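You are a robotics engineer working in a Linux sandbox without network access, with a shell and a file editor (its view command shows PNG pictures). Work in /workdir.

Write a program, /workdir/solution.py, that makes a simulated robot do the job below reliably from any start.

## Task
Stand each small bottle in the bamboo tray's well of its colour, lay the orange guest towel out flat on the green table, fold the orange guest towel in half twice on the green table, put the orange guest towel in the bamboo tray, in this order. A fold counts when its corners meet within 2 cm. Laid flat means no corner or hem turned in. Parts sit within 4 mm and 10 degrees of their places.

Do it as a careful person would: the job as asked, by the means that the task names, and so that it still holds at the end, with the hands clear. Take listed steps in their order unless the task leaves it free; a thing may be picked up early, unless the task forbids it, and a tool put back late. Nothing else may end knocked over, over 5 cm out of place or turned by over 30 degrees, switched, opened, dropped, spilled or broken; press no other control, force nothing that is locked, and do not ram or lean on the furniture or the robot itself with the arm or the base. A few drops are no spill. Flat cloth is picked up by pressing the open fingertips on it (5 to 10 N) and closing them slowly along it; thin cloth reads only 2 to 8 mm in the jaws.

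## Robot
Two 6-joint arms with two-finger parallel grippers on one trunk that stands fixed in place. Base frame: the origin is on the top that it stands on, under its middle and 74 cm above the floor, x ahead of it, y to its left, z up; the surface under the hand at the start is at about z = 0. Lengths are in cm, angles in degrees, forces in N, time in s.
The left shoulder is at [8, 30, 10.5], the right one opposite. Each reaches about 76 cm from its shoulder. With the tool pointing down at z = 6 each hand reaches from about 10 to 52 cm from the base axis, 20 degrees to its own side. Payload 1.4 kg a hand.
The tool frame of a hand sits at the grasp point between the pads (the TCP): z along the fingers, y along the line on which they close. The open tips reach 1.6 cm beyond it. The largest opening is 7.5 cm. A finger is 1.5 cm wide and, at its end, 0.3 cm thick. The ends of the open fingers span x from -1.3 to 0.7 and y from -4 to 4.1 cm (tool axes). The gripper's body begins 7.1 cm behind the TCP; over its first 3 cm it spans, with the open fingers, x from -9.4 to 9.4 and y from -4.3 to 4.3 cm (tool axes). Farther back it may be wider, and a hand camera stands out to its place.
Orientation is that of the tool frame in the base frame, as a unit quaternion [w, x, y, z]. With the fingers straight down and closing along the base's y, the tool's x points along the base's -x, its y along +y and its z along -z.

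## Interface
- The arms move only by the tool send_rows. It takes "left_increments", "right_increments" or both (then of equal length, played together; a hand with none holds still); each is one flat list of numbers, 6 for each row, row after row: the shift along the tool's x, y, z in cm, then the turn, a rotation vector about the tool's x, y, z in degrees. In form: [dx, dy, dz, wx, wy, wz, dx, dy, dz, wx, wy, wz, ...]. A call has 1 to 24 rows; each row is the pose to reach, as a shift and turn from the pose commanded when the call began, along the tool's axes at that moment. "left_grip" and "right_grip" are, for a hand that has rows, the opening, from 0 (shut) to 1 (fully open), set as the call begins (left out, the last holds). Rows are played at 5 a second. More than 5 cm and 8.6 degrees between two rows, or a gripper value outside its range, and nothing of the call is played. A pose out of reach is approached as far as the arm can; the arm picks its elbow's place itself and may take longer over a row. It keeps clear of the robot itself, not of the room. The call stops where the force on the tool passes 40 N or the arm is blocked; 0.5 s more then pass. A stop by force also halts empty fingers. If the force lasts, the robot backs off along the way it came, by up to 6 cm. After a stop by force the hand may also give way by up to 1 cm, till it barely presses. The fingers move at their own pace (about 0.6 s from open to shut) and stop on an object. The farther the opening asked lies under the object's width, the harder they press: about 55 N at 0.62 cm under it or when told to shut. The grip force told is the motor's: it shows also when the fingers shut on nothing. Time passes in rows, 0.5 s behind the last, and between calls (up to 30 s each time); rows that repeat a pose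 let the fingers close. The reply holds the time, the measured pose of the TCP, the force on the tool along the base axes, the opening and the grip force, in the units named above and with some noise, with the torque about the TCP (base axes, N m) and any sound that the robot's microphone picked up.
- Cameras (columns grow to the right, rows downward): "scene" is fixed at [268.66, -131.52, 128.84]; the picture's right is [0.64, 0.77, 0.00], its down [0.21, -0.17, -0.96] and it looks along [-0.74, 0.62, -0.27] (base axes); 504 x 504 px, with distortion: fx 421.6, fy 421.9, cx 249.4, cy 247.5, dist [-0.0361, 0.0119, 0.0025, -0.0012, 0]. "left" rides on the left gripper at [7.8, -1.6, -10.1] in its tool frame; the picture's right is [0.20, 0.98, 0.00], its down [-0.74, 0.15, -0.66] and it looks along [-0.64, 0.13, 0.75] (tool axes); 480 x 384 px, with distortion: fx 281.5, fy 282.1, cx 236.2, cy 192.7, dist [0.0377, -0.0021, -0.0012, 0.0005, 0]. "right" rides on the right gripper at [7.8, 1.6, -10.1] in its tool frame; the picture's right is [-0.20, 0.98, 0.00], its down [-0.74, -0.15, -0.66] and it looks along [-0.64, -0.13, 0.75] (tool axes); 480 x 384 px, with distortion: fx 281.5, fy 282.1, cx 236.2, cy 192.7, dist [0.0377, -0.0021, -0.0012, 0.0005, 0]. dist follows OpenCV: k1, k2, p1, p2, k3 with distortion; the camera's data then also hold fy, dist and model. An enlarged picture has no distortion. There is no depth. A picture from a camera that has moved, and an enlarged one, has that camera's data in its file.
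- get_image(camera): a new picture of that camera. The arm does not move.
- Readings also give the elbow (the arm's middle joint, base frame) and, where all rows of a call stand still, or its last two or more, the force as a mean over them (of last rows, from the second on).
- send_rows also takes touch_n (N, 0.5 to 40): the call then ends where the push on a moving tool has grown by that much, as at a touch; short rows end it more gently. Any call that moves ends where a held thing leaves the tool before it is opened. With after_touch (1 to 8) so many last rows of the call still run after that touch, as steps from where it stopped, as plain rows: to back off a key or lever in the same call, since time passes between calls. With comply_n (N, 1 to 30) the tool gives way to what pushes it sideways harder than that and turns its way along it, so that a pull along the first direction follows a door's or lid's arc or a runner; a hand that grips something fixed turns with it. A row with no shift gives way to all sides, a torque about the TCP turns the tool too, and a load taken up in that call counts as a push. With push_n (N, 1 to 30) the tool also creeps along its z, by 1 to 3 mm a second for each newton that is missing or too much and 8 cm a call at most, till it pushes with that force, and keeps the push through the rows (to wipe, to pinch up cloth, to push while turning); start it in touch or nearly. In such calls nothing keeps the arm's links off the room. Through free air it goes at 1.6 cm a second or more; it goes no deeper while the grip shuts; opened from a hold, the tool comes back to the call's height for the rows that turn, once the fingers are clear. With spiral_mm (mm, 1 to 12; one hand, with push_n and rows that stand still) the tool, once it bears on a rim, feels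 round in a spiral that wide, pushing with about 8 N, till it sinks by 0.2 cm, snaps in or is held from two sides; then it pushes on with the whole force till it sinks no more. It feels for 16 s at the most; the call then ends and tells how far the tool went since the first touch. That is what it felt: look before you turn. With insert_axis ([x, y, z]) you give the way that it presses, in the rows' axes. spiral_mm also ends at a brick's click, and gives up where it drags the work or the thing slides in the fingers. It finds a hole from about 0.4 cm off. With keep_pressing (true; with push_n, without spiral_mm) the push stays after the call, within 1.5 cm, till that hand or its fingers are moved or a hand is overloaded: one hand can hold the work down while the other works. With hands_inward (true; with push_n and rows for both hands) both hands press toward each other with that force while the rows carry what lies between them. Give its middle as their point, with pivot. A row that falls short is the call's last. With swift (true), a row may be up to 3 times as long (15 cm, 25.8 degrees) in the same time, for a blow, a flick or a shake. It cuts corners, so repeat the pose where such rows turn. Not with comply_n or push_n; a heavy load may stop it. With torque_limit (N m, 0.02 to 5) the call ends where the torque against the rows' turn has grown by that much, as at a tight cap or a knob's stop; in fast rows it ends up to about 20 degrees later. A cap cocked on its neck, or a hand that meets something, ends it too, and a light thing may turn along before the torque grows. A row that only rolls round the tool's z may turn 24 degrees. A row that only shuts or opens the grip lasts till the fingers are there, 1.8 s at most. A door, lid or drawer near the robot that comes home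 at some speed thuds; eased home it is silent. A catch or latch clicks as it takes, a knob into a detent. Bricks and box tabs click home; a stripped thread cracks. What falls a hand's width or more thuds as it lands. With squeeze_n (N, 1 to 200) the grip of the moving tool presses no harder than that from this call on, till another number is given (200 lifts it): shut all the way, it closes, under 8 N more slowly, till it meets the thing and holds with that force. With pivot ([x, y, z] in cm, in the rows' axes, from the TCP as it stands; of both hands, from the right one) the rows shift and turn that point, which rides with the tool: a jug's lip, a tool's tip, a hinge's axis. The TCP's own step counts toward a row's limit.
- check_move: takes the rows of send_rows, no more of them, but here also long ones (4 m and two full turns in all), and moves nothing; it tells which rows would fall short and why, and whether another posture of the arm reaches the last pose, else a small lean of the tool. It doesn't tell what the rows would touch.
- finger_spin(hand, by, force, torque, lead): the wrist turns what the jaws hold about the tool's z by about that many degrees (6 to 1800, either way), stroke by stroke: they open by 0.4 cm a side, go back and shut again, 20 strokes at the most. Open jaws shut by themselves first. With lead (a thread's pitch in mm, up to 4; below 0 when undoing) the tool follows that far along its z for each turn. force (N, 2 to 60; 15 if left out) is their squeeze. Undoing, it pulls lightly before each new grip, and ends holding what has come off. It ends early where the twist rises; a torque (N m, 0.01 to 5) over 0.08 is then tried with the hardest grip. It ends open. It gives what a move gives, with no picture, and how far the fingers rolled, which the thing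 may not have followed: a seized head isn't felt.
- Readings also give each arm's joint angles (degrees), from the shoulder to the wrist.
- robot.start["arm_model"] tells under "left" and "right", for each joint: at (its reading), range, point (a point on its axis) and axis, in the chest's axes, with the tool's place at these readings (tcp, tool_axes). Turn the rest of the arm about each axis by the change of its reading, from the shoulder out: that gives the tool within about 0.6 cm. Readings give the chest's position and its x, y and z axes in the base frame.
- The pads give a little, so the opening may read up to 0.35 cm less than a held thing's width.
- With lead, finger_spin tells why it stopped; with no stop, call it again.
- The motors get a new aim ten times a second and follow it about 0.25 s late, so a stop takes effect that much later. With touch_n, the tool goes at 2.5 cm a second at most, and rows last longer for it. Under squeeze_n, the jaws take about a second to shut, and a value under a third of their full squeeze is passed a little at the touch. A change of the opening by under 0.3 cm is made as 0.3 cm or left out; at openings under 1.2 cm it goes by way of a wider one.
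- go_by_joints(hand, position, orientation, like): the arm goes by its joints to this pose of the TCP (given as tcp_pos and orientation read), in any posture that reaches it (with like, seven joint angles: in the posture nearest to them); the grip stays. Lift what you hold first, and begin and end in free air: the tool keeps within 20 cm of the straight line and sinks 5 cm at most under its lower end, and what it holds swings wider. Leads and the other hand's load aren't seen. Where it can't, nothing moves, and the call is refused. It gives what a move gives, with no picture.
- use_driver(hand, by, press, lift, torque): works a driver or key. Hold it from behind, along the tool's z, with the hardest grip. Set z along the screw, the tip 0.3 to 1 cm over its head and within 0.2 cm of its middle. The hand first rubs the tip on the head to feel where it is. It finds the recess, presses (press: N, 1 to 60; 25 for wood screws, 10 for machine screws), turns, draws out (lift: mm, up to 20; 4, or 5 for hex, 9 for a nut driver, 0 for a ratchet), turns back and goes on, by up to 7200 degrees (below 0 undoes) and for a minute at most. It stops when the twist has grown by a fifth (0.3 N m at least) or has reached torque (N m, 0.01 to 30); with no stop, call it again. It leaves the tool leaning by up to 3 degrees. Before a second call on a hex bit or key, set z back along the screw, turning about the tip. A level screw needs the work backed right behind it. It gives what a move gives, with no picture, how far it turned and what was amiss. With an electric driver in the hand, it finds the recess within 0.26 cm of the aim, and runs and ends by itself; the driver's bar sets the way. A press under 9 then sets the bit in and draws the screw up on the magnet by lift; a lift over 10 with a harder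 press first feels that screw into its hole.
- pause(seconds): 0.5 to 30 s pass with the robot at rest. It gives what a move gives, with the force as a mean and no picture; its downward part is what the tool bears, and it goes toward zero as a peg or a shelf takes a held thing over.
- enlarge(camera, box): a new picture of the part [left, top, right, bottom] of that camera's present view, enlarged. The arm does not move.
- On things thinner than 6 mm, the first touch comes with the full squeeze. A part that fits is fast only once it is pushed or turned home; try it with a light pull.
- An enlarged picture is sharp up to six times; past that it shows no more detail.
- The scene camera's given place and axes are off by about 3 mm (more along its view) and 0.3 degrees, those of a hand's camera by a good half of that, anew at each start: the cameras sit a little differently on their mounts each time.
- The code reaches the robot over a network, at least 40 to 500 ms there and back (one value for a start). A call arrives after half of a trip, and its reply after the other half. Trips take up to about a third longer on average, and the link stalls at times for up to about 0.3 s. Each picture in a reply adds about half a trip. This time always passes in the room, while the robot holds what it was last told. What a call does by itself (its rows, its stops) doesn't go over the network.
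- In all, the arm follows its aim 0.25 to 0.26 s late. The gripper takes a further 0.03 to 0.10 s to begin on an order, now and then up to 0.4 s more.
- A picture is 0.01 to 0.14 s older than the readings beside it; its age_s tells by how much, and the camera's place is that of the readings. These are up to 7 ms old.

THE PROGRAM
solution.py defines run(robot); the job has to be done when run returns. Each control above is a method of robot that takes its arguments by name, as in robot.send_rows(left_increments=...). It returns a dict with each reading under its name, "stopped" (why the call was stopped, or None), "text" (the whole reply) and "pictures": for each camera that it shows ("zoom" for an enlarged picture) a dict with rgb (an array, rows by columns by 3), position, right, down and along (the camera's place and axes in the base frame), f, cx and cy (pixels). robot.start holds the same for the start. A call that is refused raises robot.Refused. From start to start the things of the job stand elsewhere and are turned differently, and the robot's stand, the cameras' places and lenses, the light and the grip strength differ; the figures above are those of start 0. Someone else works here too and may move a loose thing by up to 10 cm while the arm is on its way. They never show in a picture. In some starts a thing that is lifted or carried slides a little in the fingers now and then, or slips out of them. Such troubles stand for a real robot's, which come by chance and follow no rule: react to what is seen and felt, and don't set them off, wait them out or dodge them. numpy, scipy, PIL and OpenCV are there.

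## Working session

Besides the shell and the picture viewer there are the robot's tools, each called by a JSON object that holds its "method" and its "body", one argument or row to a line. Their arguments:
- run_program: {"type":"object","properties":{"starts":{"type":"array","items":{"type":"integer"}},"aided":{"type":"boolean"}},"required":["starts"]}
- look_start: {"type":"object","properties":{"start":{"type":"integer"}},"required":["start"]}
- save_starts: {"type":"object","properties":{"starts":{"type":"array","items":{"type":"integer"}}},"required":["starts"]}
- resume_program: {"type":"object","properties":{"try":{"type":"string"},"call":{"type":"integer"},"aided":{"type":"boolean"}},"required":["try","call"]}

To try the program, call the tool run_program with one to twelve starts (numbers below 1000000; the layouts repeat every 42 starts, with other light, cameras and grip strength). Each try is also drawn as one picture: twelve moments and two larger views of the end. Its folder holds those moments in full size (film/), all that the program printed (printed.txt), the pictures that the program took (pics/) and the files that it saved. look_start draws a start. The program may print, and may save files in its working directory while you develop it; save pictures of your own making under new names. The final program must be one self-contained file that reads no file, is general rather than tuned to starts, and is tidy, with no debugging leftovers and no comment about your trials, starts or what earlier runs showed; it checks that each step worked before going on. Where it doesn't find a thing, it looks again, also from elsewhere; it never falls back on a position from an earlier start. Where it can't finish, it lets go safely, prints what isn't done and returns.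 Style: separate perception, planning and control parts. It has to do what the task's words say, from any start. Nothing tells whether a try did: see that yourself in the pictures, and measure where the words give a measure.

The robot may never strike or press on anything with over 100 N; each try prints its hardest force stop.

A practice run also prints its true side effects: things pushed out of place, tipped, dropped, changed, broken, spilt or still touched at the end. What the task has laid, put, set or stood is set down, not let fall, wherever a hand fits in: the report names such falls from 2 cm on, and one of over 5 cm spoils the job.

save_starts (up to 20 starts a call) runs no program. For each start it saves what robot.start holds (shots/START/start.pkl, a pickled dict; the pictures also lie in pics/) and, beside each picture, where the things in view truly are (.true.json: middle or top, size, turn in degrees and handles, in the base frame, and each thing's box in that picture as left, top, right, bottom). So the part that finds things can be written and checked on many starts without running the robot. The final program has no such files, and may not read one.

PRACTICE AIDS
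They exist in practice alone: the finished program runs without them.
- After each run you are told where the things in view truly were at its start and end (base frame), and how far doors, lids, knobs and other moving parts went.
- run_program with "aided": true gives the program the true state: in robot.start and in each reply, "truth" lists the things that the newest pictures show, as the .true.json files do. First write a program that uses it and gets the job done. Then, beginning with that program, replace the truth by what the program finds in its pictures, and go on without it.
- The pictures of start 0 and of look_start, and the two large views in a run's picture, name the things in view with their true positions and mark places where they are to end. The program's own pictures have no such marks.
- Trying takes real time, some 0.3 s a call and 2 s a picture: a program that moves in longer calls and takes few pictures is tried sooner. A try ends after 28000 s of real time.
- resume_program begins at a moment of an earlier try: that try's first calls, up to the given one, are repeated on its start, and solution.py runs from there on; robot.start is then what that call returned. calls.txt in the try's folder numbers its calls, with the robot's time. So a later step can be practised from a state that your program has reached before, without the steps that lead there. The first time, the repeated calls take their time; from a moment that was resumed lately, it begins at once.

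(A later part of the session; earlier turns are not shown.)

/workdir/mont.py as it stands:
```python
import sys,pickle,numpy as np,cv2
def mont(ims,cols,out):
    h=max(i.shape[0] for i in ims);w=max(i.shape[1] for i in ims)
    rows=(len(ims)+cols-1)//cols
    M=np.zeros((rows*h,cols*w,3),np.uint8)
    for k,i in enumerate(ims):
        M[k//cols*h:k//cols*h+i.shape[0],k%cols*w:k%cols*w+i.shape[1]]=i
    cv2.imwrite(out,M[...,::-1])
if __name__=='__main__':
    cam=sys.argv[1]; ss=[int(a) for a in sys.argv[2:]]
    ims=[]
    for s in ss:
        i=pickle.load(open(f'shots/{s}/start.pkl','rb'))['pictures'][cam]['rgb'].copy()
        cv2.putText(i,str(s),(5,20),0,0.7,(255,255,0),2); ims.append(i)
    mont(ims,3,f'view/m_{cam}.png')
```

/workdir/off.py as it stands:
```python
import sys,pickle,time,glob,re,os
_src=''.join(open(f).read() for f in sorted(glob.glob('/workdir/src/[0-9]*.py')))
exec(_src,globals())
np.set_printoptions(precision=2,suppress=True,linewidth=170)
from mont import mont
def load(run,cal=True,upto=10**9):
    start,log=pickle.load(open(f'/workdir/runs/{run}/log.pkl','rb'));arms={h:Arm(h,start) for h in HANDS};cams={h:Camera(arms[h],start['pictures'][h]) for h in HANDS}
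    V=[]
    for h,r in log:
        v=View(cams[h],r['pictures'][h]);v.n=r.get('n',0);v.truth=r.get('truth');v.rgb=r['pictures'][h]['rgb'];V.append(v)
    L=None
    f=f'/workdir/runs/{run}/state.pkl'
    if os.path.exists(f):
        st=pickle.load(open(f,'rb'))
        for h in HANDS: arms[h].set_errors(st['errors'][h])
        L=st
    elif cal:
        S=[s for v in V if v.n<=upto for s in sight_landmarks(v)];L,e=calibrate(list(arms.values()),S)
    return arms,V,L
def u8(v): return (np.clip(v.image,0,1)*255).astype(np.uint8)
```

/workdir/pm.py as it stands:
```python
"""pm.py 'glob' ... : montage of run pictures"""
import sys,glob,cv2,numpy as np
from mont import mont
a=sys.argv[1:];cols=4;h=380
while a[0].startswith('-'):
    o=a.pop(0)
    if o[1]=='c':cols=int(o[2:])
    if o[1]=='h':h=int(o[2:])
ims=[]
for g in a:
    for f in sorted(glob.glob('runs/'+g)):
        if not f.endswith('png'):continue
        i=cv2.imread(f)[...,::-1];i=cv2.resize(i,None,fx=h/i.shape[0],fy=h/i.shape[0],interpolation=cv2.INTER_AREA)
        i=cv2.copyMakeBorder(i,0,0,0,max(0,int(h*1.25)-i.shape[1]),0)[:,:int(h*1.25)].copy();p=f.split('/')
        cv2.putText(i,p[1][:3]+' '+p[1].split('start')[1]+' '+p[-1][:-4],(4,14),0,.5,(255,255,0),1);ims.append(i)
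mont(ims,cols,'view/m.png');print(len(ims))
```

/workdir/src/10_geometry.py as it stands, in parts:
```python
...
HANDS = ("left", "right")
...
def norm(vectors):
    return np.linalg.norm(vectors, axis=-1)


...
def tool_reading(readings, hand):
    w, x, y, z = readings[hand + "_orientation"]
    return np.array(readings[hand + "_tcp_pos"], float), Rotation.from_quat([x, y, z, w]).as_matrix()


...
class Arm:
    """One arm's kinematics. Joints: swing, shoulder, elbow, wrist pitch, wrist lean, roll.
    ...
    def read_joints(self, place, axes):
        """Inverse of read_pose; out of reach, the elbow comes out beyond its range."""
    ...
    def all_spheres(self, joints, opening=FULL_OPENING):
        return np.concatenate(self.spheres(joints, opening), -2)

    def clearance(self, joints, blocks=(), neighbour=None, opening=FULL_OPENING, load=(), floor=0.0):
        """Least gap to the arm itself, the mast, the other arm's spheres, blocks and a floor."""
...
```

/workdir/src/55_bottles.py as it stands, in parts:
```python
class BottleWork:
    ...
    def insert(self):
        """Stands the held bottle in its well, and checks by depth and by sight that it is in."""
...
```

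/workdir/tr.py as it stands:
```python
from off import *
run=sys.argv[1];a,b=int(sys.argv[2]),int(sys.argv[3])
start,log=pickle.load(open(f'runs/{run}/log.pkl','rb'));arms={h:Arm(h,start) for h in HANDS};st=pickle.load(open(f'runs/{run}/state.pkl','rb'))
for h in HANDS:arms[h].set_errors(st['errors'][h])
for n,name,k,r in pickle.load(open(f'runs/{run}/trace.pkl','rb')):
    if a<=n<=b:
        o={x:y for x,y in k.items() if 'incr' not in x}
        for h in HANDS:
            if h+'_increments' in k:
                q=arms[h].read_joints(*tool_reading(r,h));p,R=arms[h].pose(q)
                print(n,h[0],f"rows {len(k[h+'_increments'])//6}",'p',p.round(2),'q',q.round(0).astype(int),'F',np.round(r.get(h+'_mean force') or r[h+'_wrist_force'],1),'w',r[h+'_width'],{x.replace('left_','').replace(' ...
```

{"method": "run_program", "body": {
  "starts": [17,14,3,8,1,26],
  "aided": true
}}

```text
start 17: the program ran to its end; ended at 88 s after 47 calls; force stops 0; side effects: none; picture: runs/025_start17/film.png
truly, at the start (base frame, cm): bamboo tray middle [39.7, 30.5, 1.3], turned 91.0 degrees; small hand cream bottle middle [39.3, -33.1, 4.3], turned 93.0 degrees; small bath foam bottle middle [48.9, -38.8, 4.3], turned 93.0 degrees; small shower gel bottle middle [45.5, -32.8, 4.3], turned 93.0 degrees; small sun lotion bottle middle [36.5, -39.5, 4.3], turned 93.0 degrees; small pillow mist bottle middle [42.7, -39.1, 4.3], turned 93.0 degrees; orange guest towel middle [40.5, -2.4, 2.0], its own corners [[37.7, -11.3, 0.3], [45.3, 0.7, 0.3], [49.2, 5.9, 2.8], [32.4, -10.0, 0.3]], 27% lying open; green table top [28.0, 0.0, 0.0], turned 90.0 degrees; bamboo tray top [42.4, 30.6, 0.6], turned 91.0 degrees; small grey tray middle [42.6, -36.0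, 0.7], turned 93.0 degrees
truly, at the end (base frame, cm): bamboo tray middle [39.7, 30.5, 1.3], turned 91.0 degrees; small hand cream bottle middle [39.3, -33.1, 4.3], turned 93.0 degrees; small bath foam bottle middle [48.9, -38.8, 4.3], turned 93.0 degrees; small shower gel bottle middle [45.5, -32.8, 4.3], turned 93.0 degrees; small sun lotion bottle middle [36.5, -39.5, 4.3], turned 93.0 degrees; small pillow mist bottle middle [42.7, -39.1, 4.3], turned 93.0 degrees; orange guest towel middle [40.8, -2.2, 2.0], its own corners [[37.7, -11.3, 0.3], [45.5, 0.6, 0.3], [50.6, 6.4, 1.3], [32.4, -10.0, 0.3]], 27% lying open; green table top [28.0, 0.0, 0.0], turned 90.0 degrees; small grey tray middle [42.6, -36.0, 0.7], turned 93.0 degrees
Site(centre=array([31.5,  0. ]), yaw=0) [ 5.75  8.75  6.25  6.07  4.75 15.94]
heap n 41 C [[37.7, -11.3, 0.3], [45.3, 0.7, 0.3], [49.2, 5.9, 2.8], [32.4, -10.0, 0.3]] open 0.27 top 6.8 area 317
p1 r t=86 p=[47.35  8.26  2.66] z=[ 0.41  0.23 -0.88] F=[-3.1 -3.4 -1.1] w=0.13 g=0.1 
STOPPED 47 stopped in row 2 (right hand): the held thing left the tool; the commanded pose is now the
FAILED 47 Setback('the towel has slipped from the fingers') ['run:1801', 'trail:1665', 'sweep:1644']

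start 14: the program ran to its end; ended at 144 s after 62 calls; force stops 0; side effects: guest towel is still touched; picture: runs/025_start14/film.png
truly, at the start (base frame, cm): bamboo tray middle [41.9, 22.9, 1.3], turned 91.0 degrees; small hand cream bottle middle [38.6, -32.3, 4.3], turned 72.0 degrees; small bath foam bottle middle [45.5, -41.1, 4.3], turned 72.0 degrees; small shower gel bottle middle [44.5, -34.2, 4.3], turned 72.0 degrees; small sun lotion bottle middle [33.7, -37.2, 4.3], turned 72.0 degrees; small pillow mist bottle middle [39.6, -39.1, 4.3], turned 72.0 degrees; orange guest towel middle [40.5, -7.4, 2.0], its own corners [[37.7, -16.3, 0.3], [45.3, -4.3, 0.3], [49.2, 0.9, 2.8], [32.4, -15.0, 0.3]], 27% lying open; green table top [28.0, -5.0, 0.0], turned 90.0 degrees; bamboo tray top [44.6, 23.0, 0.6], turned 91.0 degrees; small grey tray middle [40.6, -36.2, 0.7], turned 72.0 degrees
truly, at the end (base frame, cm): bamboo tray middle [41.9, 22.9, 1.3], turned 91.0 degrees; small hand cream bottle middle [38.6, -32.3, 4.3], turned 72.0 degrees; small bath foam bottle middle [45.5, -41.1, 4.3], turned 72.0 degrees; small shower gel bottle middle [44.5, -34.2, 4.3], turned 72.0 degrees; small sun lotion bottle middle [33.7, -37.2, 4.3], turned 72.0 degrees; small pillow mist bottle middle [39.6, -39.1, 4.3], turned 72.0 degrees; orange guest towel middle [31.9, -13.5, 2.4], its own corners [[10.2, -19.7, 8.1], [42.8, -9.5, 0.3], [55.6, -5.8, 0.7], [19.5, -19.7, 0.8]], 37% lying open; green table top [28.0, -5.0, 0.0], turned 90.0 degrees; bamboo tray top [44.6, 23.0, 0.6], turned 91.0 degrees; small grey tray middle [40.6, -36.2, 0.7], turned 72.0 degrees
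Site(centre=array([34.5, -5.5]), yaw=0) [ 3.25  5.25  4.67 10.72  3.25  7.75]
heap n 42 C [[37.7, -16.3, 0.3], [45.3, -4.3, 0.3], [49.2, 0.9, 2.8], [32.4, -15.0, 0.3]] open 0.27 top 6.8 area 289
p1 r t=106 p=[ 39.48 -18.5    3.48] z=[ 0. -0. -1.] F=[ 1.6  0.  -1. ] w=0.35 g=51.4 
trail n 57 C [[10.0, -19.9, 8.3], [41.4, -9.1, 0.3], [54.1, -4.5, 0.8], [19.2, -20.0, 0.6]] open 0.37 top 13.1 area 511
[([13.8, -15.5], np.float64(3.3), 15.0), ([13.8, -29.5], np.float64(5.0), 16.8), ([41.4, -2.4], np.float64(5.1), 34.5), ([6.5, -25.2], np.float64(11.9), 17.4), ([54.0, -5.9], np.float64(12.6), 43.4)]
FAILED 62 Setback('the pinch did not take the towel') ['run:1808', 'pinch:1630']

start 3: the program ran to its end; ended at 172 s after 91 calls; force stops 0; side effects: guest towel is still touched; picture: runs/025_start3/film.png
truly, at the start (base frame, cm): bamboo tray middle [42.1, 35.1, 1.3], turned 85.0 degrees; small hand cream bottle middle [33.5, -27.5, 4.3], turned 100.0 degrees; small bath foam bottle middle [43.7, -32.1, 4.3], turned 100.0 degrees; small shower gel bottle middle [39.6, -26.5, 4.3], turned 100.0 degrees; small sun lotion bottle middle [31.5, -34.2, 4.3], turned 100.0 degrees; small pillow mist bottle middle [37.6, -33.1, 4.3], turned 100.0 degrees; orange guest towel middle [40.5, 2.6, 2.0], its own corners [[37.7, -6.3, 0.3], [45.3, 5.7, 0.3], [49.2, 10.9, 2.8], [32.4, -5.0, 0.3]], 27% lying open; bamboo tray top [44.8, 34.9, 0.6], turned 85.0 degrees; small grey tray middle [37.1, -30.1, 0.7], turned 100.0 degrees; rosehip tea tin middle [25.4, 36.0, -26.6], turned 90.0 degrees; sugar lumps carton middle [25.4, 43.9, -25.0], turned 90.0 degrees
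truly, at the end (base frame, cm): bamboo tray middle [42.1, 35.1, 1.3], turned 85.0 degrees; small hand cream bottle middle [33.5, -27.5, 4.3], turned 100.0 degrees; small shower gel bottle middle [39.6, -26.5, 4.3], turned 100.0 degrees; small sun lotion bottle middle [31.5, -34.2, 4.3], turned 100.0 degrees; small pillow mist bottle middle [37.6, -33.1, 4.3], turned 100.0 degrees; orange guest towel middle [15.5, -0.3, 1.7], its own corners [[12.5, 17.4, 7.5], [20.3, -7.2, 0.3], [8.3, -18.3, 4.1], [31.4, 9.3, 0.3]], 50% lying open; green table top [28.0, 5.0, 0.0], turned 90.0 degrees; bamboo tray top [44.8, 34.9, 0.6], turned 85.0 degrees; damson jam pot middle [17.8, 28.1, -28.2], turned 90.0 degrees; small grey tray middle [37.1, -30.1, 0.7], turned 100.0 degrees; breakfast caddy middle [14.0, 5.0, -22.2], turned 90.0 degrees; apricot jam pot middle [25.4, 28.1, -28.2], turned 90.0 degrees; rosehip tea tin middle [25.4, 36.0, -26.6], turned 90.0 degrees
Site(centre=array([30.,  0.]), yaw=0) [ 8.38 10.06  5.93  5.83 10.67 10.06]
heap n 41 C [[37.7, -6.3, 0.3], [45.3, 5.7, 0.3], [49.2, 10.9, 2.8], [32.4, -5.0, 0.3]] open 0.27 top 6.8 area 328
p1 r t=91 p=[47.22 13.17  2.66] z=[ 0.36  0.31 -0.88] F=[-4.4 -4.5 -0.9] w=0.33 g=55.2 
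trail n 56 C [[45.1, 6.2, 2.7], [13.2, -0.1, 0.3], [11.0, -14.6, 11.0], [27.8, -8.6, 0.3]] open 0.41 top 13.6 area 559
[([4.3, -19.0], np.float64(3.0), 16.1), ([12.1, -0.2], np.float64(5.6), 20.2), ([45.7, 5.3], np.float64(7.1), 42.6)]
p2 l t=124 p=[42.5   2.7   3.68] z=[ 0.06 -0.04 -1.  ] F=[-3.8  3.3 -0.3] w=0.27 g=55.4 
stretch [[21.7, 0.0], [23.5, -0.5], [24.8, -1.5], [26.4, -0.4], [27.9, -0.5]]
hang TOWEL [[49.5, 13.8, 40.9], [43.2, -2.9, 22.6], [49.8, -13.0, 43.1], [49.4, 12.4, 19.8]] top 44.7 open 0.18 edges [25.56 23.79 34.47 21.15]
diag TOWEL [[12.6, 17.7, 7.5], [20.3, -7.2, 0.3], [13.6, -18.5, 8.7], [31.4, 9.3, 0.3]] top 11.3 open 0.41 edges [27.04 15.59 34.06 21.81]
trail n 86 C [[12.5, 17.4, 7.5], [20.3, -7.2, 0.3], [8.3, -18.3, 4.1], [31.4, 9.3, 0.3]] open 0.5 top 10.3 area 649
[([31.2, 9.1], np.float64(0.8), 23.3), ([25.3, -8.1], np.float64(2.8), 31.2), ([3.7, -21.6], np.float64(4.5), 42.7), ([15.5, 22.7], np.float64(5.2), 13.0), ([7.9, -22.5], np.float64(5.6), 42.8), ([9.1, 22.9], np.float64(12.2), 13.6)]
FAILED 91 Setback('the pinch did not take the towel') ['run:1808', 'pinch:1630']

start 8: the program ran to its end; ended at 218 s after 90 calls; force stops 0; side effects: guest towel is still touched; picture: runs/025_start8/film.png
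truly, at the start (base frame, cm): bamboo tray middle [33.5, 27.9, 1.3], turned 91.0 degrees; small hand cream bottle middle [39.2, -31.8, 4.3], turned 106.0 degrees; small bath foam bottle middle [49.9, -35.2, 4.3], turned 106.0 degrees; small shower gel bottle middle [45.2, -30.1, 4.3], turned 106.0 degrees; small sun lotion bottle middle [38.0, -38.6, 4.3], turned 106.0 degrees; small pillow mist bottle middle [43.9, -36.9, 4.3], turned 106.0 degrees; orange guest towel middle [40.5, -7.4, 2.0], its own corners [[37.7, -16.3, 0.3], [45.3, -4.3, 0.3], [49.2, 0.9, 2.8], [32.4, -15.0, 0.3]], 27% lying open; green table top [28.0, -5.0, 0.0], turned 90.0 degrees; bamboo tray top [36.2, 27.9, 0.6], turned 91.0 degrees; small grey tray middle [43.1, -33.9, 0.7], turned 106.0 degrees
truly, at the end (base frame, cm): bamboo tray middle [33.5, 27.9, 1.3], turned 91.0 degrees; small hand cream bottle middle [39.2, -31.8, 4.3], turned 106.0 degrees; small bath foam bottle middle [49.9, -35.2, 4.3], turned 106.0 degrees; small shower gel bottle middle [45.2, -30.1, 4.3], turned 106.0 degrees; small sun lotion bottle middle [38.0, -38.6, 4.3], turned 106.0 degrees; small pillow mist bottle middle [43.9, -36.9, 4.3], turned 106.0 degrees; orange guest towel middle [15.0, -0.2, 2.3], its own corners [[11.9, 22.5, 8.6], [15.9, -5.2, 0.3], [12.1, -18.7, 0.9], [31.6, 8.5, 0.3]], 44% lying open; green table top [28.0, -5.0, 0.0], turned 90.0 degrees; bamboo tray top [36.2, 27.9, 0.6], turned 91.0 degrees
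Site(centre=array([30.5, -1. ]), yaw=0) [ 4.47  9.75  5.45  7.03  3.75 14.62]
heap n 40 C [[37.7, -16.3, 0.3], [45.3, -4.3, 0.3], [49.2, 0.9, 2.8], [32.4, -15.0, 0.3]] open 0.27 top 6.8 area 317
p1 r t=114 p=[46.72  2.96  2.81] z=[ 0.24  0.14 -0.96] F=[-2.3 -2.4 -0.3] w=0.36 g=13.7 
trail n 55 C [[45.9, 1.4, 2.0], [12.4, -2.9, 0.3], [12.0, -15.2, 9.6], [29.6, -7.4, 0.3]] open 0.33 top 13.0 area 451
[([11.9, -3.0], np.float64(0.5), 19.0), ([5.2, -22.7], np.float64(3.7), 16.9), ([8.0, -23.6], np.float64(5.8), 16.5), ([46.1, 0.2], np.float64(5.8), 40.6), ([19.2, -17.9], np.float64(8.3), 16.1)]
p2 l t=157 p=[42.71 -1.91  3.53] z=[ 0.1  -0.09 -0.99] F=[-4.8  3.8 -1. ] w=0.3 g=13.3 
stretch [[21.8, -0.7], [23.4, -1.5], [24.9, -1.6], [26.6, -0.9], [28.1, -0.4]]
hang TOWEL [[47.8, 13.7, 37.8], [41.8, -5.9, 22.7], [50.8, -13.3, 40.3], [51.6, 10.0, 17.3]] top 43.7 open 0.2 edges [25.46 21.11 32.75 21.17]
diag TOWEL [[11.9, 22.4, 8.5], [16.0, -5.7, 0.3], [12.5, -19.0, 6.7], [31.6, 8.5, 0.3]] top 11.2 open 0.42 edges [29.56 15.17 34.09 25.47]
trail n 85 C [[11.9, 22.5, 8.6], [15.9, -5.2, 0.3], [12.1, -18.7, 0.9], [31.6, 8.5, 0.3]] open 0.44 top 11.2 area 540
[([31.3, 8.6], np.float64(1.2), 23.0), ([6.7, 16.3], np.float64(2.4), 14.1), ([6.9, -14.4], np.float64(4.8), 34.7), ([20.4, 19.5], np.float64(5.8), 13.9), ([8.0, 9.0], np.float64(8.6), 15.8), ([21.4, 18.6], np.float64(9.5), 14.3)]
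FAILED 90 Setback('the pinch did not take the towel') ['run:1808', 'pinch:1630']

start 1: the program ran to its end; ended at 80 s after 43 calls; force stops 0; side effects: none; picture: runs/025_start1/film.png
truly, at the start (base frame, cm): bamboo tray middle [37.5, 28.3, 1.3], turned 102.0 degrees; small hand cream bottle middle [42.3, -31.2, 4.3], turned 75.0 degrees; small bath foam bottle middle [49.6, -39.6, 4.3], turned 75.0 degrees; small shower gel bottle middle [48.3, -32.8, 4.3], turned 75.0 degrees; small sun lotion bottle middle [37.7, -36.3, 4.3], turned 75.0 degrees; small pillow mist bottle middle [43.7, -38.0, 4.3], turned 75.0 degrees; orange guest towel middle [40.5, -7.4, 2.0], its own corners [[37.7, -16.3, 0.3], [45.3, -4.3, 0.3], [49.2, 0.9, 2.8], [32.4, -15.0, 0.3]], 27% lying open; green table top [28.0, -5.0, 0.0], turned 90.0 degrees; bamboo tray top [40.2, 28.8, 0.6], turned 102.0 degrees; small grey tray middle [44.5, -35.0, 0.7], turned 75.0 degrees
truly, at the end (base frame, cm): bamboo tray middle [37.5, 28.3, 1.3], turned 102.0 degrees; small hand cream bottle middle [42.3, -31.2, 4.3], turned 75.0 degrees; small bath foam bottle middle [49.6, -39.6, 4.3], turned 75.0 degrees; small shower gel bottle middle [48.3, -32.8, 4.3], turned 75.0 degrees; small sun lotion bottle middle [37.7, -36.3, 4.3], turned 75.0 degrees; small pillow mist bottle middle [43.7, -38.0, 4.3], turned 75.0 degrees; orange guest towel middle [40.4, -7.4, 2.0], its own corners [[37.7, -16.0, 0.3], [45.3, -4.3, 0.3], [49.2, 0.9, 2.8], [32.4, -15.0, 0.3]], 27% lying open; green table top [28.0, -5.0, 0.0], turned 90.0 degrees; bamboo tray top [40.2, 28.8, 0.6], turned 102.0 degrees; small grey tray middle [44.5, -35.0, 0.7], turned 75.0 degrees
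Site(centre=array([29.5, -4.5]), yaw=-9) [ 7.27  6.64  4.87  7.81  6.48 12.82]
heap n 38 C [[37.7, -16.3, 0.3], [45.3, -4.3, 0.3], [49.2, 0.9, 2.8], [32.4, -15.0, 0.3]] open 0.27 top 6.8 area 315
STOPPED 43 stopped in row 4 (right hand): the held thing left the tool; the commanded pose is now the
FAILED 43 Setback('the pinch did not take the towel') ['run:1800', 'pinch:1630']

start 26: the program ran to its end; ended at 170 s after 90 calls; force stops 0; side effects: guest towel is still touched; picture: runs/025_start26/film.png
truly, at the start (base frame, cm): bamboo tray middle [36.6, 25.8, 1.3], turned 94.0 degrees; small hand cream bottle middle [32.5, -37.8, 4.3], turned 89.0 degrees; small bath foam bottle middle [41.7, -44.1, 4.3], turned 89.0 degrees; small shower gel bottle middle [38.7, -37.8, 4.3], turned 89.0 degrees; small sun lotion bottle middle [29.3, -43.9, 4.3], turned 89.0 degrees; small pillow mist bottle middle [35.5, -44.0, 4.3], turned 89.0 degrees; orange guest towel middle [35.5, -12.4, 2.0], its own corners [[32.7, -21.3, 0.3], [40.3, -9.3, 0.3], [44.2, -4.1, 2.8], [27.4, -20.0, 0.3]], 27% lying open; green table top [23.0, -10.0, 0.0], turned 90.0 degrees; bamboo tray top [39.3, 26.0, 0.6], turned 94.0 degrees; small grey tray middle [35.5, -40.9, 0.7], turned 89.0 degrees
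truly, at the end (base frame, cm): bamboo tray middle [36.6, 25.8, 1.3], turned 94.0 degrees; small hand cream bottle middle [32.5, -37.8, 4.3], turned 89.0 degrees; small bath foam bottle middle [41.7, -44.1, 4.3], turned 89.0 degrees; small shower gel bottle middle [38.7, -37.8, 4.3], turned 89.0 degrees; small sun lotion bottle middle [29.3, -43.9, 4.3], turned 89.0 degrees; small pillow mist bottle middle [35.5, -44.0, 4.3], turned 89.0 degrees; orange guest towel middle [14.6, -2.4, 2.1], its own corners [[18.9, 17.3, 6.9], [26.2, -17.3, 0.3], [2.7, -25.3, 1.5], [28.8, 8.2, 0.3]], 55% lying open; green table top [23.0, -10.0, 0.0], turned 90.0 degrees; bamboo tray top [39.3, 26.0, 0.6], turned 94.0 degrees; small grey tray middle [35.5, -40.9, 0.7], turned 89.0 degrees
Site(centre=array([29.5, -5. ]), yaw=-9) [ 4.25  8.32  3.85  8.06  5.7  15.43]
heap n 42 C [[32.7, -21.3, 0.3], [40.3, -9.3, 0.3], [44.2, -4.1, 2.8], [27.4, -20.0, 0.3]] open 0.27 top 6.8 area 321
p1 r t=92 p=[42.2  -1.68  3.31] z=[ 0.06  0.03 -1.  ] F=[-1.4 -1.  -0.3] w=0.42 g=55.3 
trail n 60 C [[39.6, 0.8, 3.6], [16.0, -6.9, 3.8], [8.4, -17.1, 10.4], [28.5, -12.9, 0.3]] open 0.35 top 13.5 area 456
[([18.0, -18.6], np.float64(3.2), 17.4), ([-2.3, -13.3], np.float64(5.7), 17.8), ([34.8, 1.6], np.float64(7.4), 35.2), ([39.6, 0.4], np.float64(8.1), 38.3), ([-2.4, -19.9], np.float64(9.6), 17.9)]
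p2 l t=132 p=[36.77 -1.5   3.21] z=[ 0.   -0.01 -1.  ] F=[-0.3  0.1 -1.6] w=0.23 g=54.9 
stretch [[21.5, -1.3], [23.5, -0.8], [24.9, -1.6], [26.5, -0.9], [28.0, 0.6]]
hang TOWEL [[55.6, 5.4, 44.1], [42.7, -8.3, 29.3], [47.7, -22.0, 42.7], [50.4, 6.9, 20.3]] top 44.6 open 0.25 edges [23.94 19.81 36.66 24.41]
diag TOWEL [[18.9, 17.3, 6.9], [26.3, -17.5, 0.3], [10.5, -22.1, 8.1], [28.9, 8.1, 0.3]] top 11.4 open 0.51 edges [36.19 18.21 36.21 15.11]
trail n 90 C [[18.9, 17.3, 6.9], [26.2, -17.3, 0.3], [2.7, -25.3, 1.5], [28.8, 8.2, 0.3]] open 0.55 top 11.4 area 752
[([28.9, 8.5], np.float64(0.7), 19.0), ([26.1, -17.6], np.float64(1.5), 36.5), ([21.9, -18.8], np.float64(2.2), 36.7), ([15.7, -20.6], np.float64(3.4), 37.8), ([1.4, -26.0], np.float64(5.5), 45.3), ([5.6, 8.2], np.float64(6.6), 17.1)]
FAILED 90 Setback("the right hand can't get there") ['run:1808', 'plan_pinch:1053', 'best_posture:921']
```

```bash
cd /workdir && python3 pm.py -c4 -h400 '025_start17/pics/o_*' '025_start14/pics/o_*' '025_start1/pics/o_*' '025_start3/pics/o_*' '025_start8/pics/o_*t*' '025_start26/pics/o_*t*'; python3 tr.py 025_start17 42 47;python3 tr.py 025_start1 39 47; python3 tr.py 025_start14 58 62;python3 tr.py 025_start3 87 92;python3 tr.py 025_start8 86 92
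```

```text
11
42 r rows 13 p [46.7   8.06 13.02] q [ 43  52  32  64  -8 -14] F [-3.7 -4.2 -1.2] w 3.5 {'grip': 0.47} 
43 r rows 8 p [46.4   7.7   2.75] q [ 43  55  47  53  -8 -15] F [-0.4 -0.1  0.1] w 3.5  
44 r rows 8 p [47.33  8.29  1.77] q [ 43  58  45  51  -7 -14] F [-3.5 -3.1  4.7] w 3.5 {'push_n': 7.0} 
45 r rows 6 p [47.86  8.76  1.76] q [ 43  58  44  50  -7 -14] F [-2.1 -1.4  8.2] w 0.15 {'push_n': 7.0, 'grip': 0.0} 
46 r rows 4 p [47.35  8.26  2.66] q [ 43  60  38  57  -7 -14] F [-3.1 -3.4 -1.1] w 0.13 {'grip': 0.0} 
47 r rows 20 p [47.25  8.21  4.87] q [ 43  60  33  62  -7 -14] F [0.9 1.3 0. ] w 0.0  and): the held thing left the tool; the comma
39 r rows 17 p [ 39.43 -18.05  13.27] q [20 31 64 86 -2  2] F [-1.7 -1.3 -0.7] w 3.5 {'grip': 0.47} 
40 r rows 8 p [ 39.46 -18.24   2.84] q [19 34 82 67 -2  2] F [0.4 0.2 1.4] w 3.5  
41 r rows 8 p [ 39.4 -18.3   2.1] q [19 35 84 65 -2  2] F [0.7 0.4 5.6] w 3.5 {'push_n': 7.0} 
42 r rows 6 p [ 39.26 -18.48   2.08] q [19 34 84 65 -2  2] F [2.5 0.8 8.1] w 0.0 {'push_n': 7.0, 'grip': 0.0} 
43 r rows 4 p [ 39.34 -18.38   3.63] q [19 34 81 68 -2  2] F [-0.5 -0.9 -1.1] w 0.0 {'grip': 0.0} and): the held thing left the tool; the comma
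58 l rows 21 p [50.7  -6.03 13.03] q [-37  56  25  64  -9 -17] F [-0.3  0.1  0. ] w 3.51 {'grip': 0.47} 
59 l rows 8 p [50.57 -5.36  2.52] q [-37  56  47  48  -9 -18] F [-4.9  4.3 -0.7] w 3.51  
60 l rows 8 p [51.18 -6.17  1.85] q [-37  58  44  48  -9 -17] F [-4.6  4.   4.4] w 3.51 {'push_n': 7.0} 
61 l rows 6 p [51.27 -6.67  1.81] q [-37  59  42  48 -10 -17] F [-1.5  1.2  8.6] w 0.0 {'push_n': 7.0, 'grip': 0.0} 
62 l rows 4 p [51.12 -6.39  2.89] q [-37  61  37  53  -9 -17] F [-3.2  2.9 -0.5] w 0.0 {'grip': 0.0} 
87 r rows 21 p [28.48  8.99 13.46] q [ 61  46  36  84  -1 -11] F [1.6 2.2 1.3] w 3.54 {'grip': 0.47} 
88 r rows 8 p [28.44  8.94 13.01] q [ 62  46  36  84  -1 -10] F [1.8 2.4 0.3] w 3.54  
89 r rows 8 p [28.56  9.04 10.74] q [ 61  45  43  79  -1 -11] F [2.  3.7 1.4] w 3.54 {'push_n': 7.0} 
90 r rows 6 p [28.64  9.12 10.88] q [ 61  46  42  79  -1 -11] F [-1.8 -2.9 -1.3] w 0.0 {'push_n': 7.0, 'grip': 0.0} 
91 r rows 4 p [28.54  8.98 12.82] q [ 61  46  37  83  -1 -10] F [2.6 4.5 2. ] w 0.0 {'grip': 0.0} 
86 r rows 15 p [28.19  8.54 12.99] q [60 45 38 85 -1 -8] F [2.4 2.6 2. ] w 3.51 {'grip': 0.47} 
87 r rows 8 p [28.23  8.52 11.77] q [60 47 38 85 -1 -8] F [-0.8 -2.6 -1.1] w 3.51  
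88 r rows 8 p [28.22  8.51 11.6 ] q [60 47 39 84 -2 -8] F [1.1 1.2 1.8] w 3.51 {'push_n': 7.0} 
89 r rows 6 p [28.26  8.58 11.53] q [60 47 39 84 -1 -8] F [ 0.4  0.3 -0.2] w 0.0 {'push_n': 7.0, 'grip': 0.0} 
90 r rows 4 p [28.21  8.57 13.41] q [60 44 40 83 -1 -8] F [1.1 2.6 2. ] w 0.0 {'grip': 0.0} 
```

View /workdir/view/m.png

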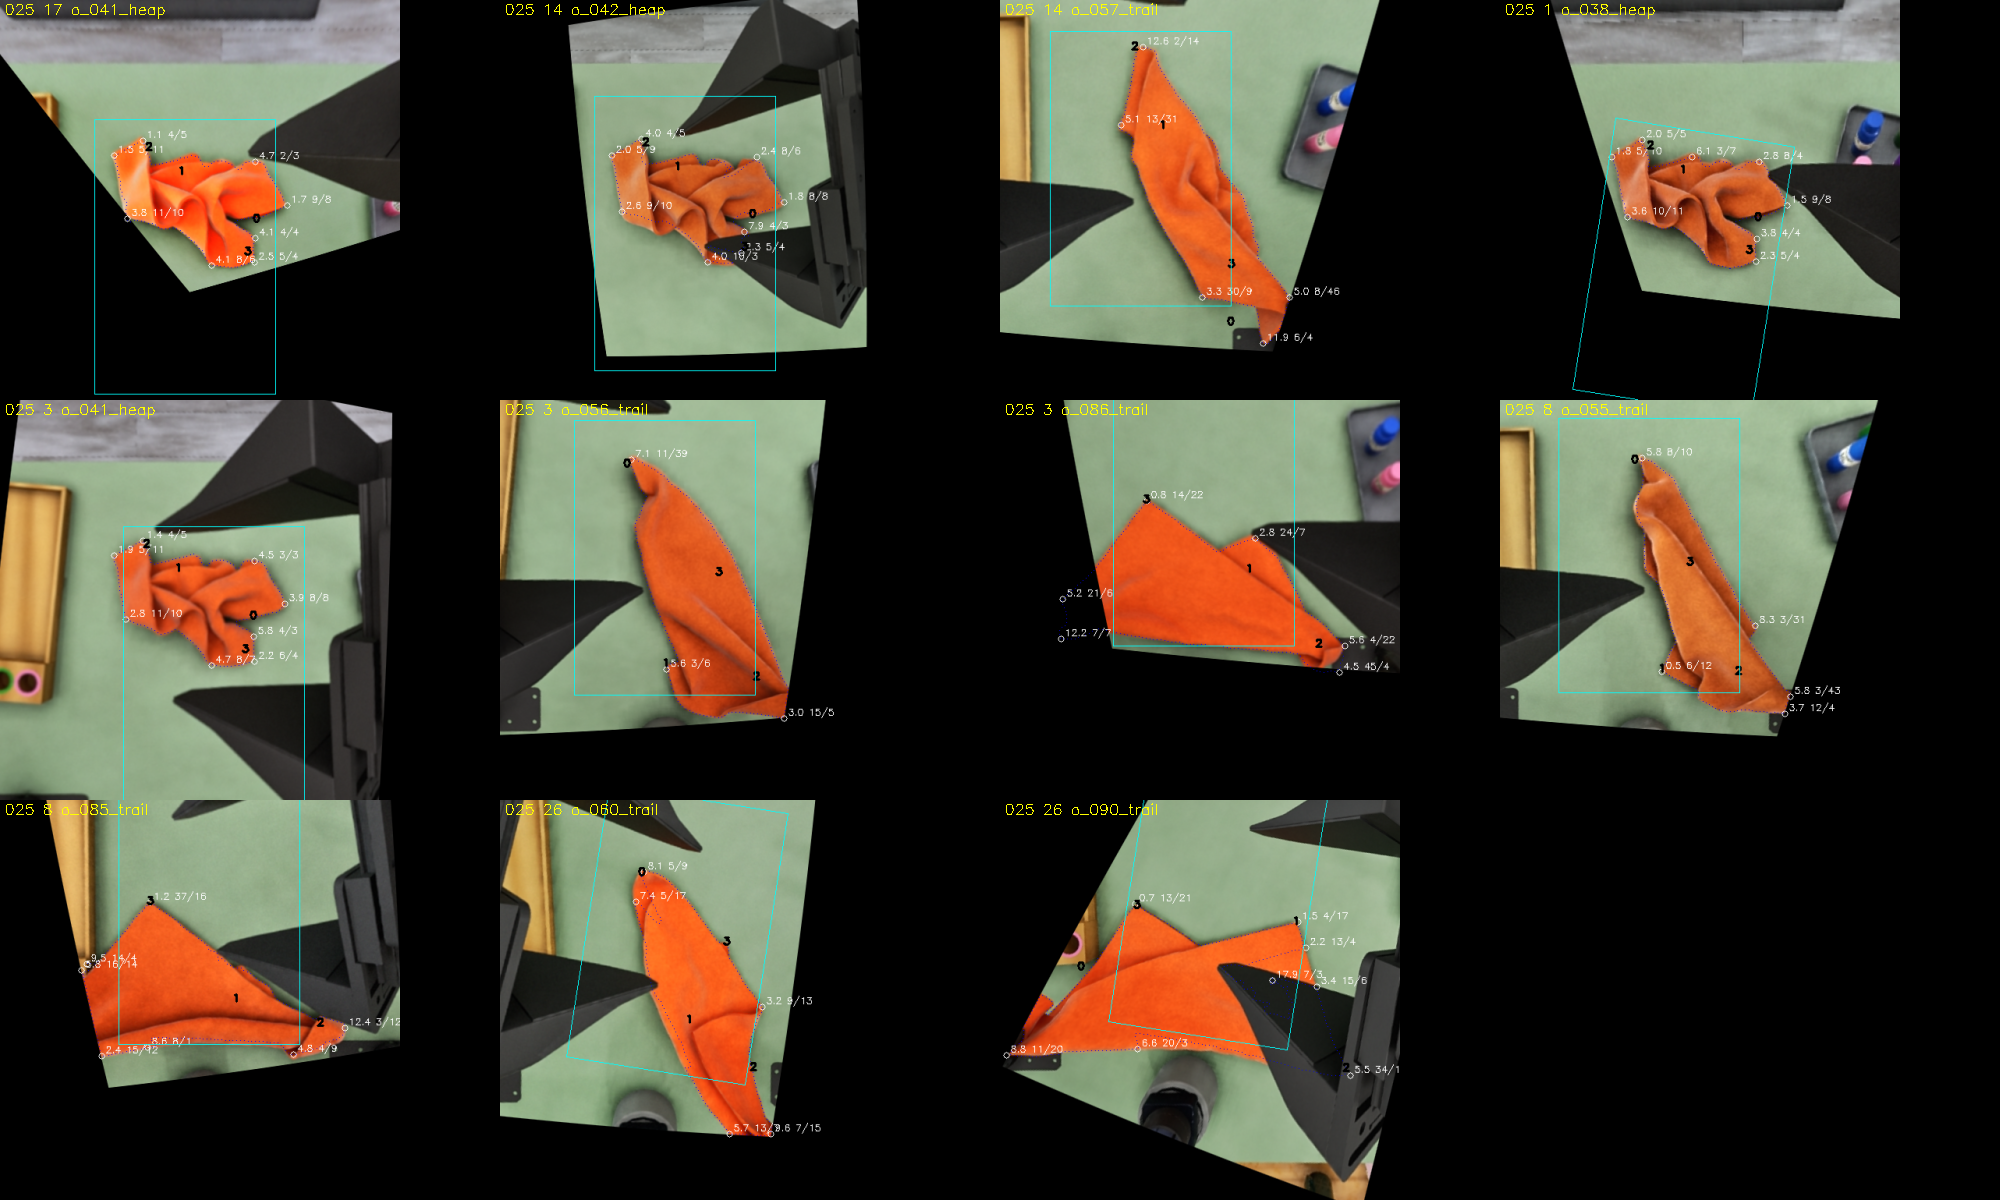

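```bash
cd /workdir && cat > t14.py <<'E'
from off import *
for run in sys.argv[1:]:
    T=pickle.load(open(f'runs/{run}/trace.pkl','rb'))
    for i,(n,name,k,r) in enumerate(T):
        for h in HANDS:
            if k.get(h+'_grip')==0 and 'push_n' in k:
                print(run,n,h[0],' | '.join(f"dt {T[j][3]['clock']-T[j-1][3]['clock']:.1f} w {T[j][3][h+'_width']} g {T[j][3][h+'_grip_force']}" for j in range(i,min(i+4,len(T)))))
E
python3 t14.py 025_start{17,14,3,8,1,26} 024_start{17,14,3,8}; python3 - <<'E'
import sys;sys.path.insert(0,'/workdir')
from off import *
for run,n in (('025_start3',88),('025_start3',89),('025_start8',87),('025_start8',88)):
    start,log=pickle.load(open(f'runs/{run}/log.pkl','rb'));arms={h:Arm(h,start) for h in HANDS}
    r=[t[3] for t in pickle.load(open(f'runs/{run}/trace.pkl','rb')) if t[0]==n][0]
    q={h:arms[h].read_joints(*tool_reading(r,h)) for h in HANDS};S={h:arms[h].all_spheres(q[h],r[h+'_width']) for h in HANDS}
    G=norm(S['left'][:,None,:3]-S['right'][None,:,:3])-S['left'][:,None,3]-S['right'][None,:,3]
    print(q,np.unravel_index(G.argmin(),G.shape),G.min(),G.shape,arms['right'].clearance(q['right'],floor=0),r['left_tcp_pos'],r['right_tcp_pos'])
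print(r.keys())
E
```

```text
025_start17 45 r dt 6.6 w 0.15 g 1.5 | dt 1.4 w 0.13 g 0.1 | dt 1.5 w 0.0 g 41.3
025_start14 46 r dt 3.2 w 0.39 g 51.5 | dt 1.5 w 0.35 g 51.4 | dt 5.2 w 0.27 g 51.0 | dt 1.4 w 0.27 g 50.4
025_start14 61 l dt 2.8 w 0.0 g 39.7 | dt 1.6 w 0.0 g 39.3
025_start3 45 r dt 6.6 w 0.57 g 7.1 | dt 2.0 w 0.33 g 55.2 | dt 4.7 w 0.33 g 54.6 | dt 1.2 w 0.33 g 54.8
025_start3 60 l dt 2.0 w 0.3 g 55.2 | dt 1.4 w 0.27 g 55.4 | dt 5.1 w 0.27 g 54.7 | dt 1.2 w 0.27 g 54.9
025_start3 90 r dt 1.2 w 0.0 g 42.6 | dt 1.4 w 0.0 g 42.5
025_start8 44 r dt 7.0 w 0.42 g 17.0 | dt 1.8 w 0.36 g 13.7 | dt 5.0 w 0.3 g 11.0 | dt 1.6 w 0.3 g 10.3
025_start8 59 l dt 7.0 w 0.33 g 15.4 | dt 1.8 w 0.3 g 13.3 | dt 5.5 w 0.27 g 13.2 | dt 1.6 w 0.27 g 12.8
025_start8 89 r dt 1.6 w 0.0 g 41.6 | dt 1.8 w 0.0 g 41.8
025_start1 42 r dt 2.6 w 0.0 g 39.9 | dt 1.3 w 0.0 g 40.0
025_start26 46 r dt 3.0 w 0.42 g 54.4 | dt 1.4 w 0.42 g 55.3 | dt 4.5 w 0.36 g 55.0 | dt 1.2 w 0.36 g 55.1
025_start26 64 l dt 6.6 w 0.68 g 8.6 | dt 1.4 w 0.23 g 54.9 | dt 5.2 w 0.23 g 55.5 | dt 1.2 w 0.23 g 54.1
024_start17 8 l dt 3.0 w 0.4 g 54.2 | dt 4.8 w 0.37 g 53.6 | dt 3.8 w 0.37 g 54.3 | dt 3.6 w 0.37 g 53.8
024_start14 8 l dt 2.7 w 0.55 g 31.8 | dt 4.8 w 0.35 g 50.6 | dt 4.2 w 0.35 g 51.2 | dt 3.4 w 0.35 g 51.6
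024_start3 8 l dt 6.5 w 0.6 g 10.1 | dt 4.9 w 0.54 g 5.7 | dt 4.1 w 0.54 g 5.5
024_start8 8 l dt 3.2 w 0.3 g 53.6 | dt 5.0 w 0.3 g 54.5 | dt 4.8 w 0.3 g 54.3 | dt 3.6 w 0.3 g 54.1
{'left': array([-43.42, -23.02, 124.65,  79.11,  -0.39,  43.65]), 'right': array([ 61.53,  46.19,  35.61,  84.06,  -1.05, -10.44])} (np.int64(15), np.int64(27)) 0.15632527724429757 (30, 30) 3.7195936922096307 [13.56, 18.51, 11.78] [27.55, 10.78, 13.85]
{'left': array([-43.42, -23.02, 124.65,  79.11,  -0.39,  43.65]), 'right': array([ 61.47,  45.09,  42.99,  78.52,  -1.09, -10.53])} (np.int64(15), np.int64(14)) -0.3399900169629442 (30, 30) 3.719565305425564 [13.56, 18.51, 11.78] [27.71, 10.95, 11.58]
{'left': array([-46.71, -22.55, 123.35,  77.77,  -0.64,  50.96]), 'right': array([60.42, 46.83, 38.22, 84.79, -1.4 , -8.4 ])} (np.int64(15), np.int64(14)) 0.4492540022148983 (30, 30) 3.7192757312985725 [13.59, 16.69, 12.14] [28.06, 9.34, 12.23]
{'left': array([-46.71, -22.55, 123.35,  77.77,  -0.64,  50.96]), 'right': array([60.46, 46.67, 38.92, 84.31, -1.51, -8.44])} (np.int64(15), np.int64(14)) 0.3873667908787972 (30, 30) 3.7191665295827017 [13.59, 16.69, 12.14] [28.05, 9.34, 12.06]
dict_keys(['stopped', 'clock', 'left_tcp_pos', 'left_orientation', 'left_wrist_force', 'left_ft_torque', 'left_width', 'left_grip_force', 'left_joint angles', 'left_elbow', 'right_tcp_pos', 'right_orientation', 'right_wrist_force', 'right_ft_torque', 'right_width', 'right_grip_force', 'right_joint angles', 'right_elbow', 'right hand out of reach, approached as far as the arm can', "right joints allow a turn about the tool's z of", 'chest position', 'chest axes'])
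```

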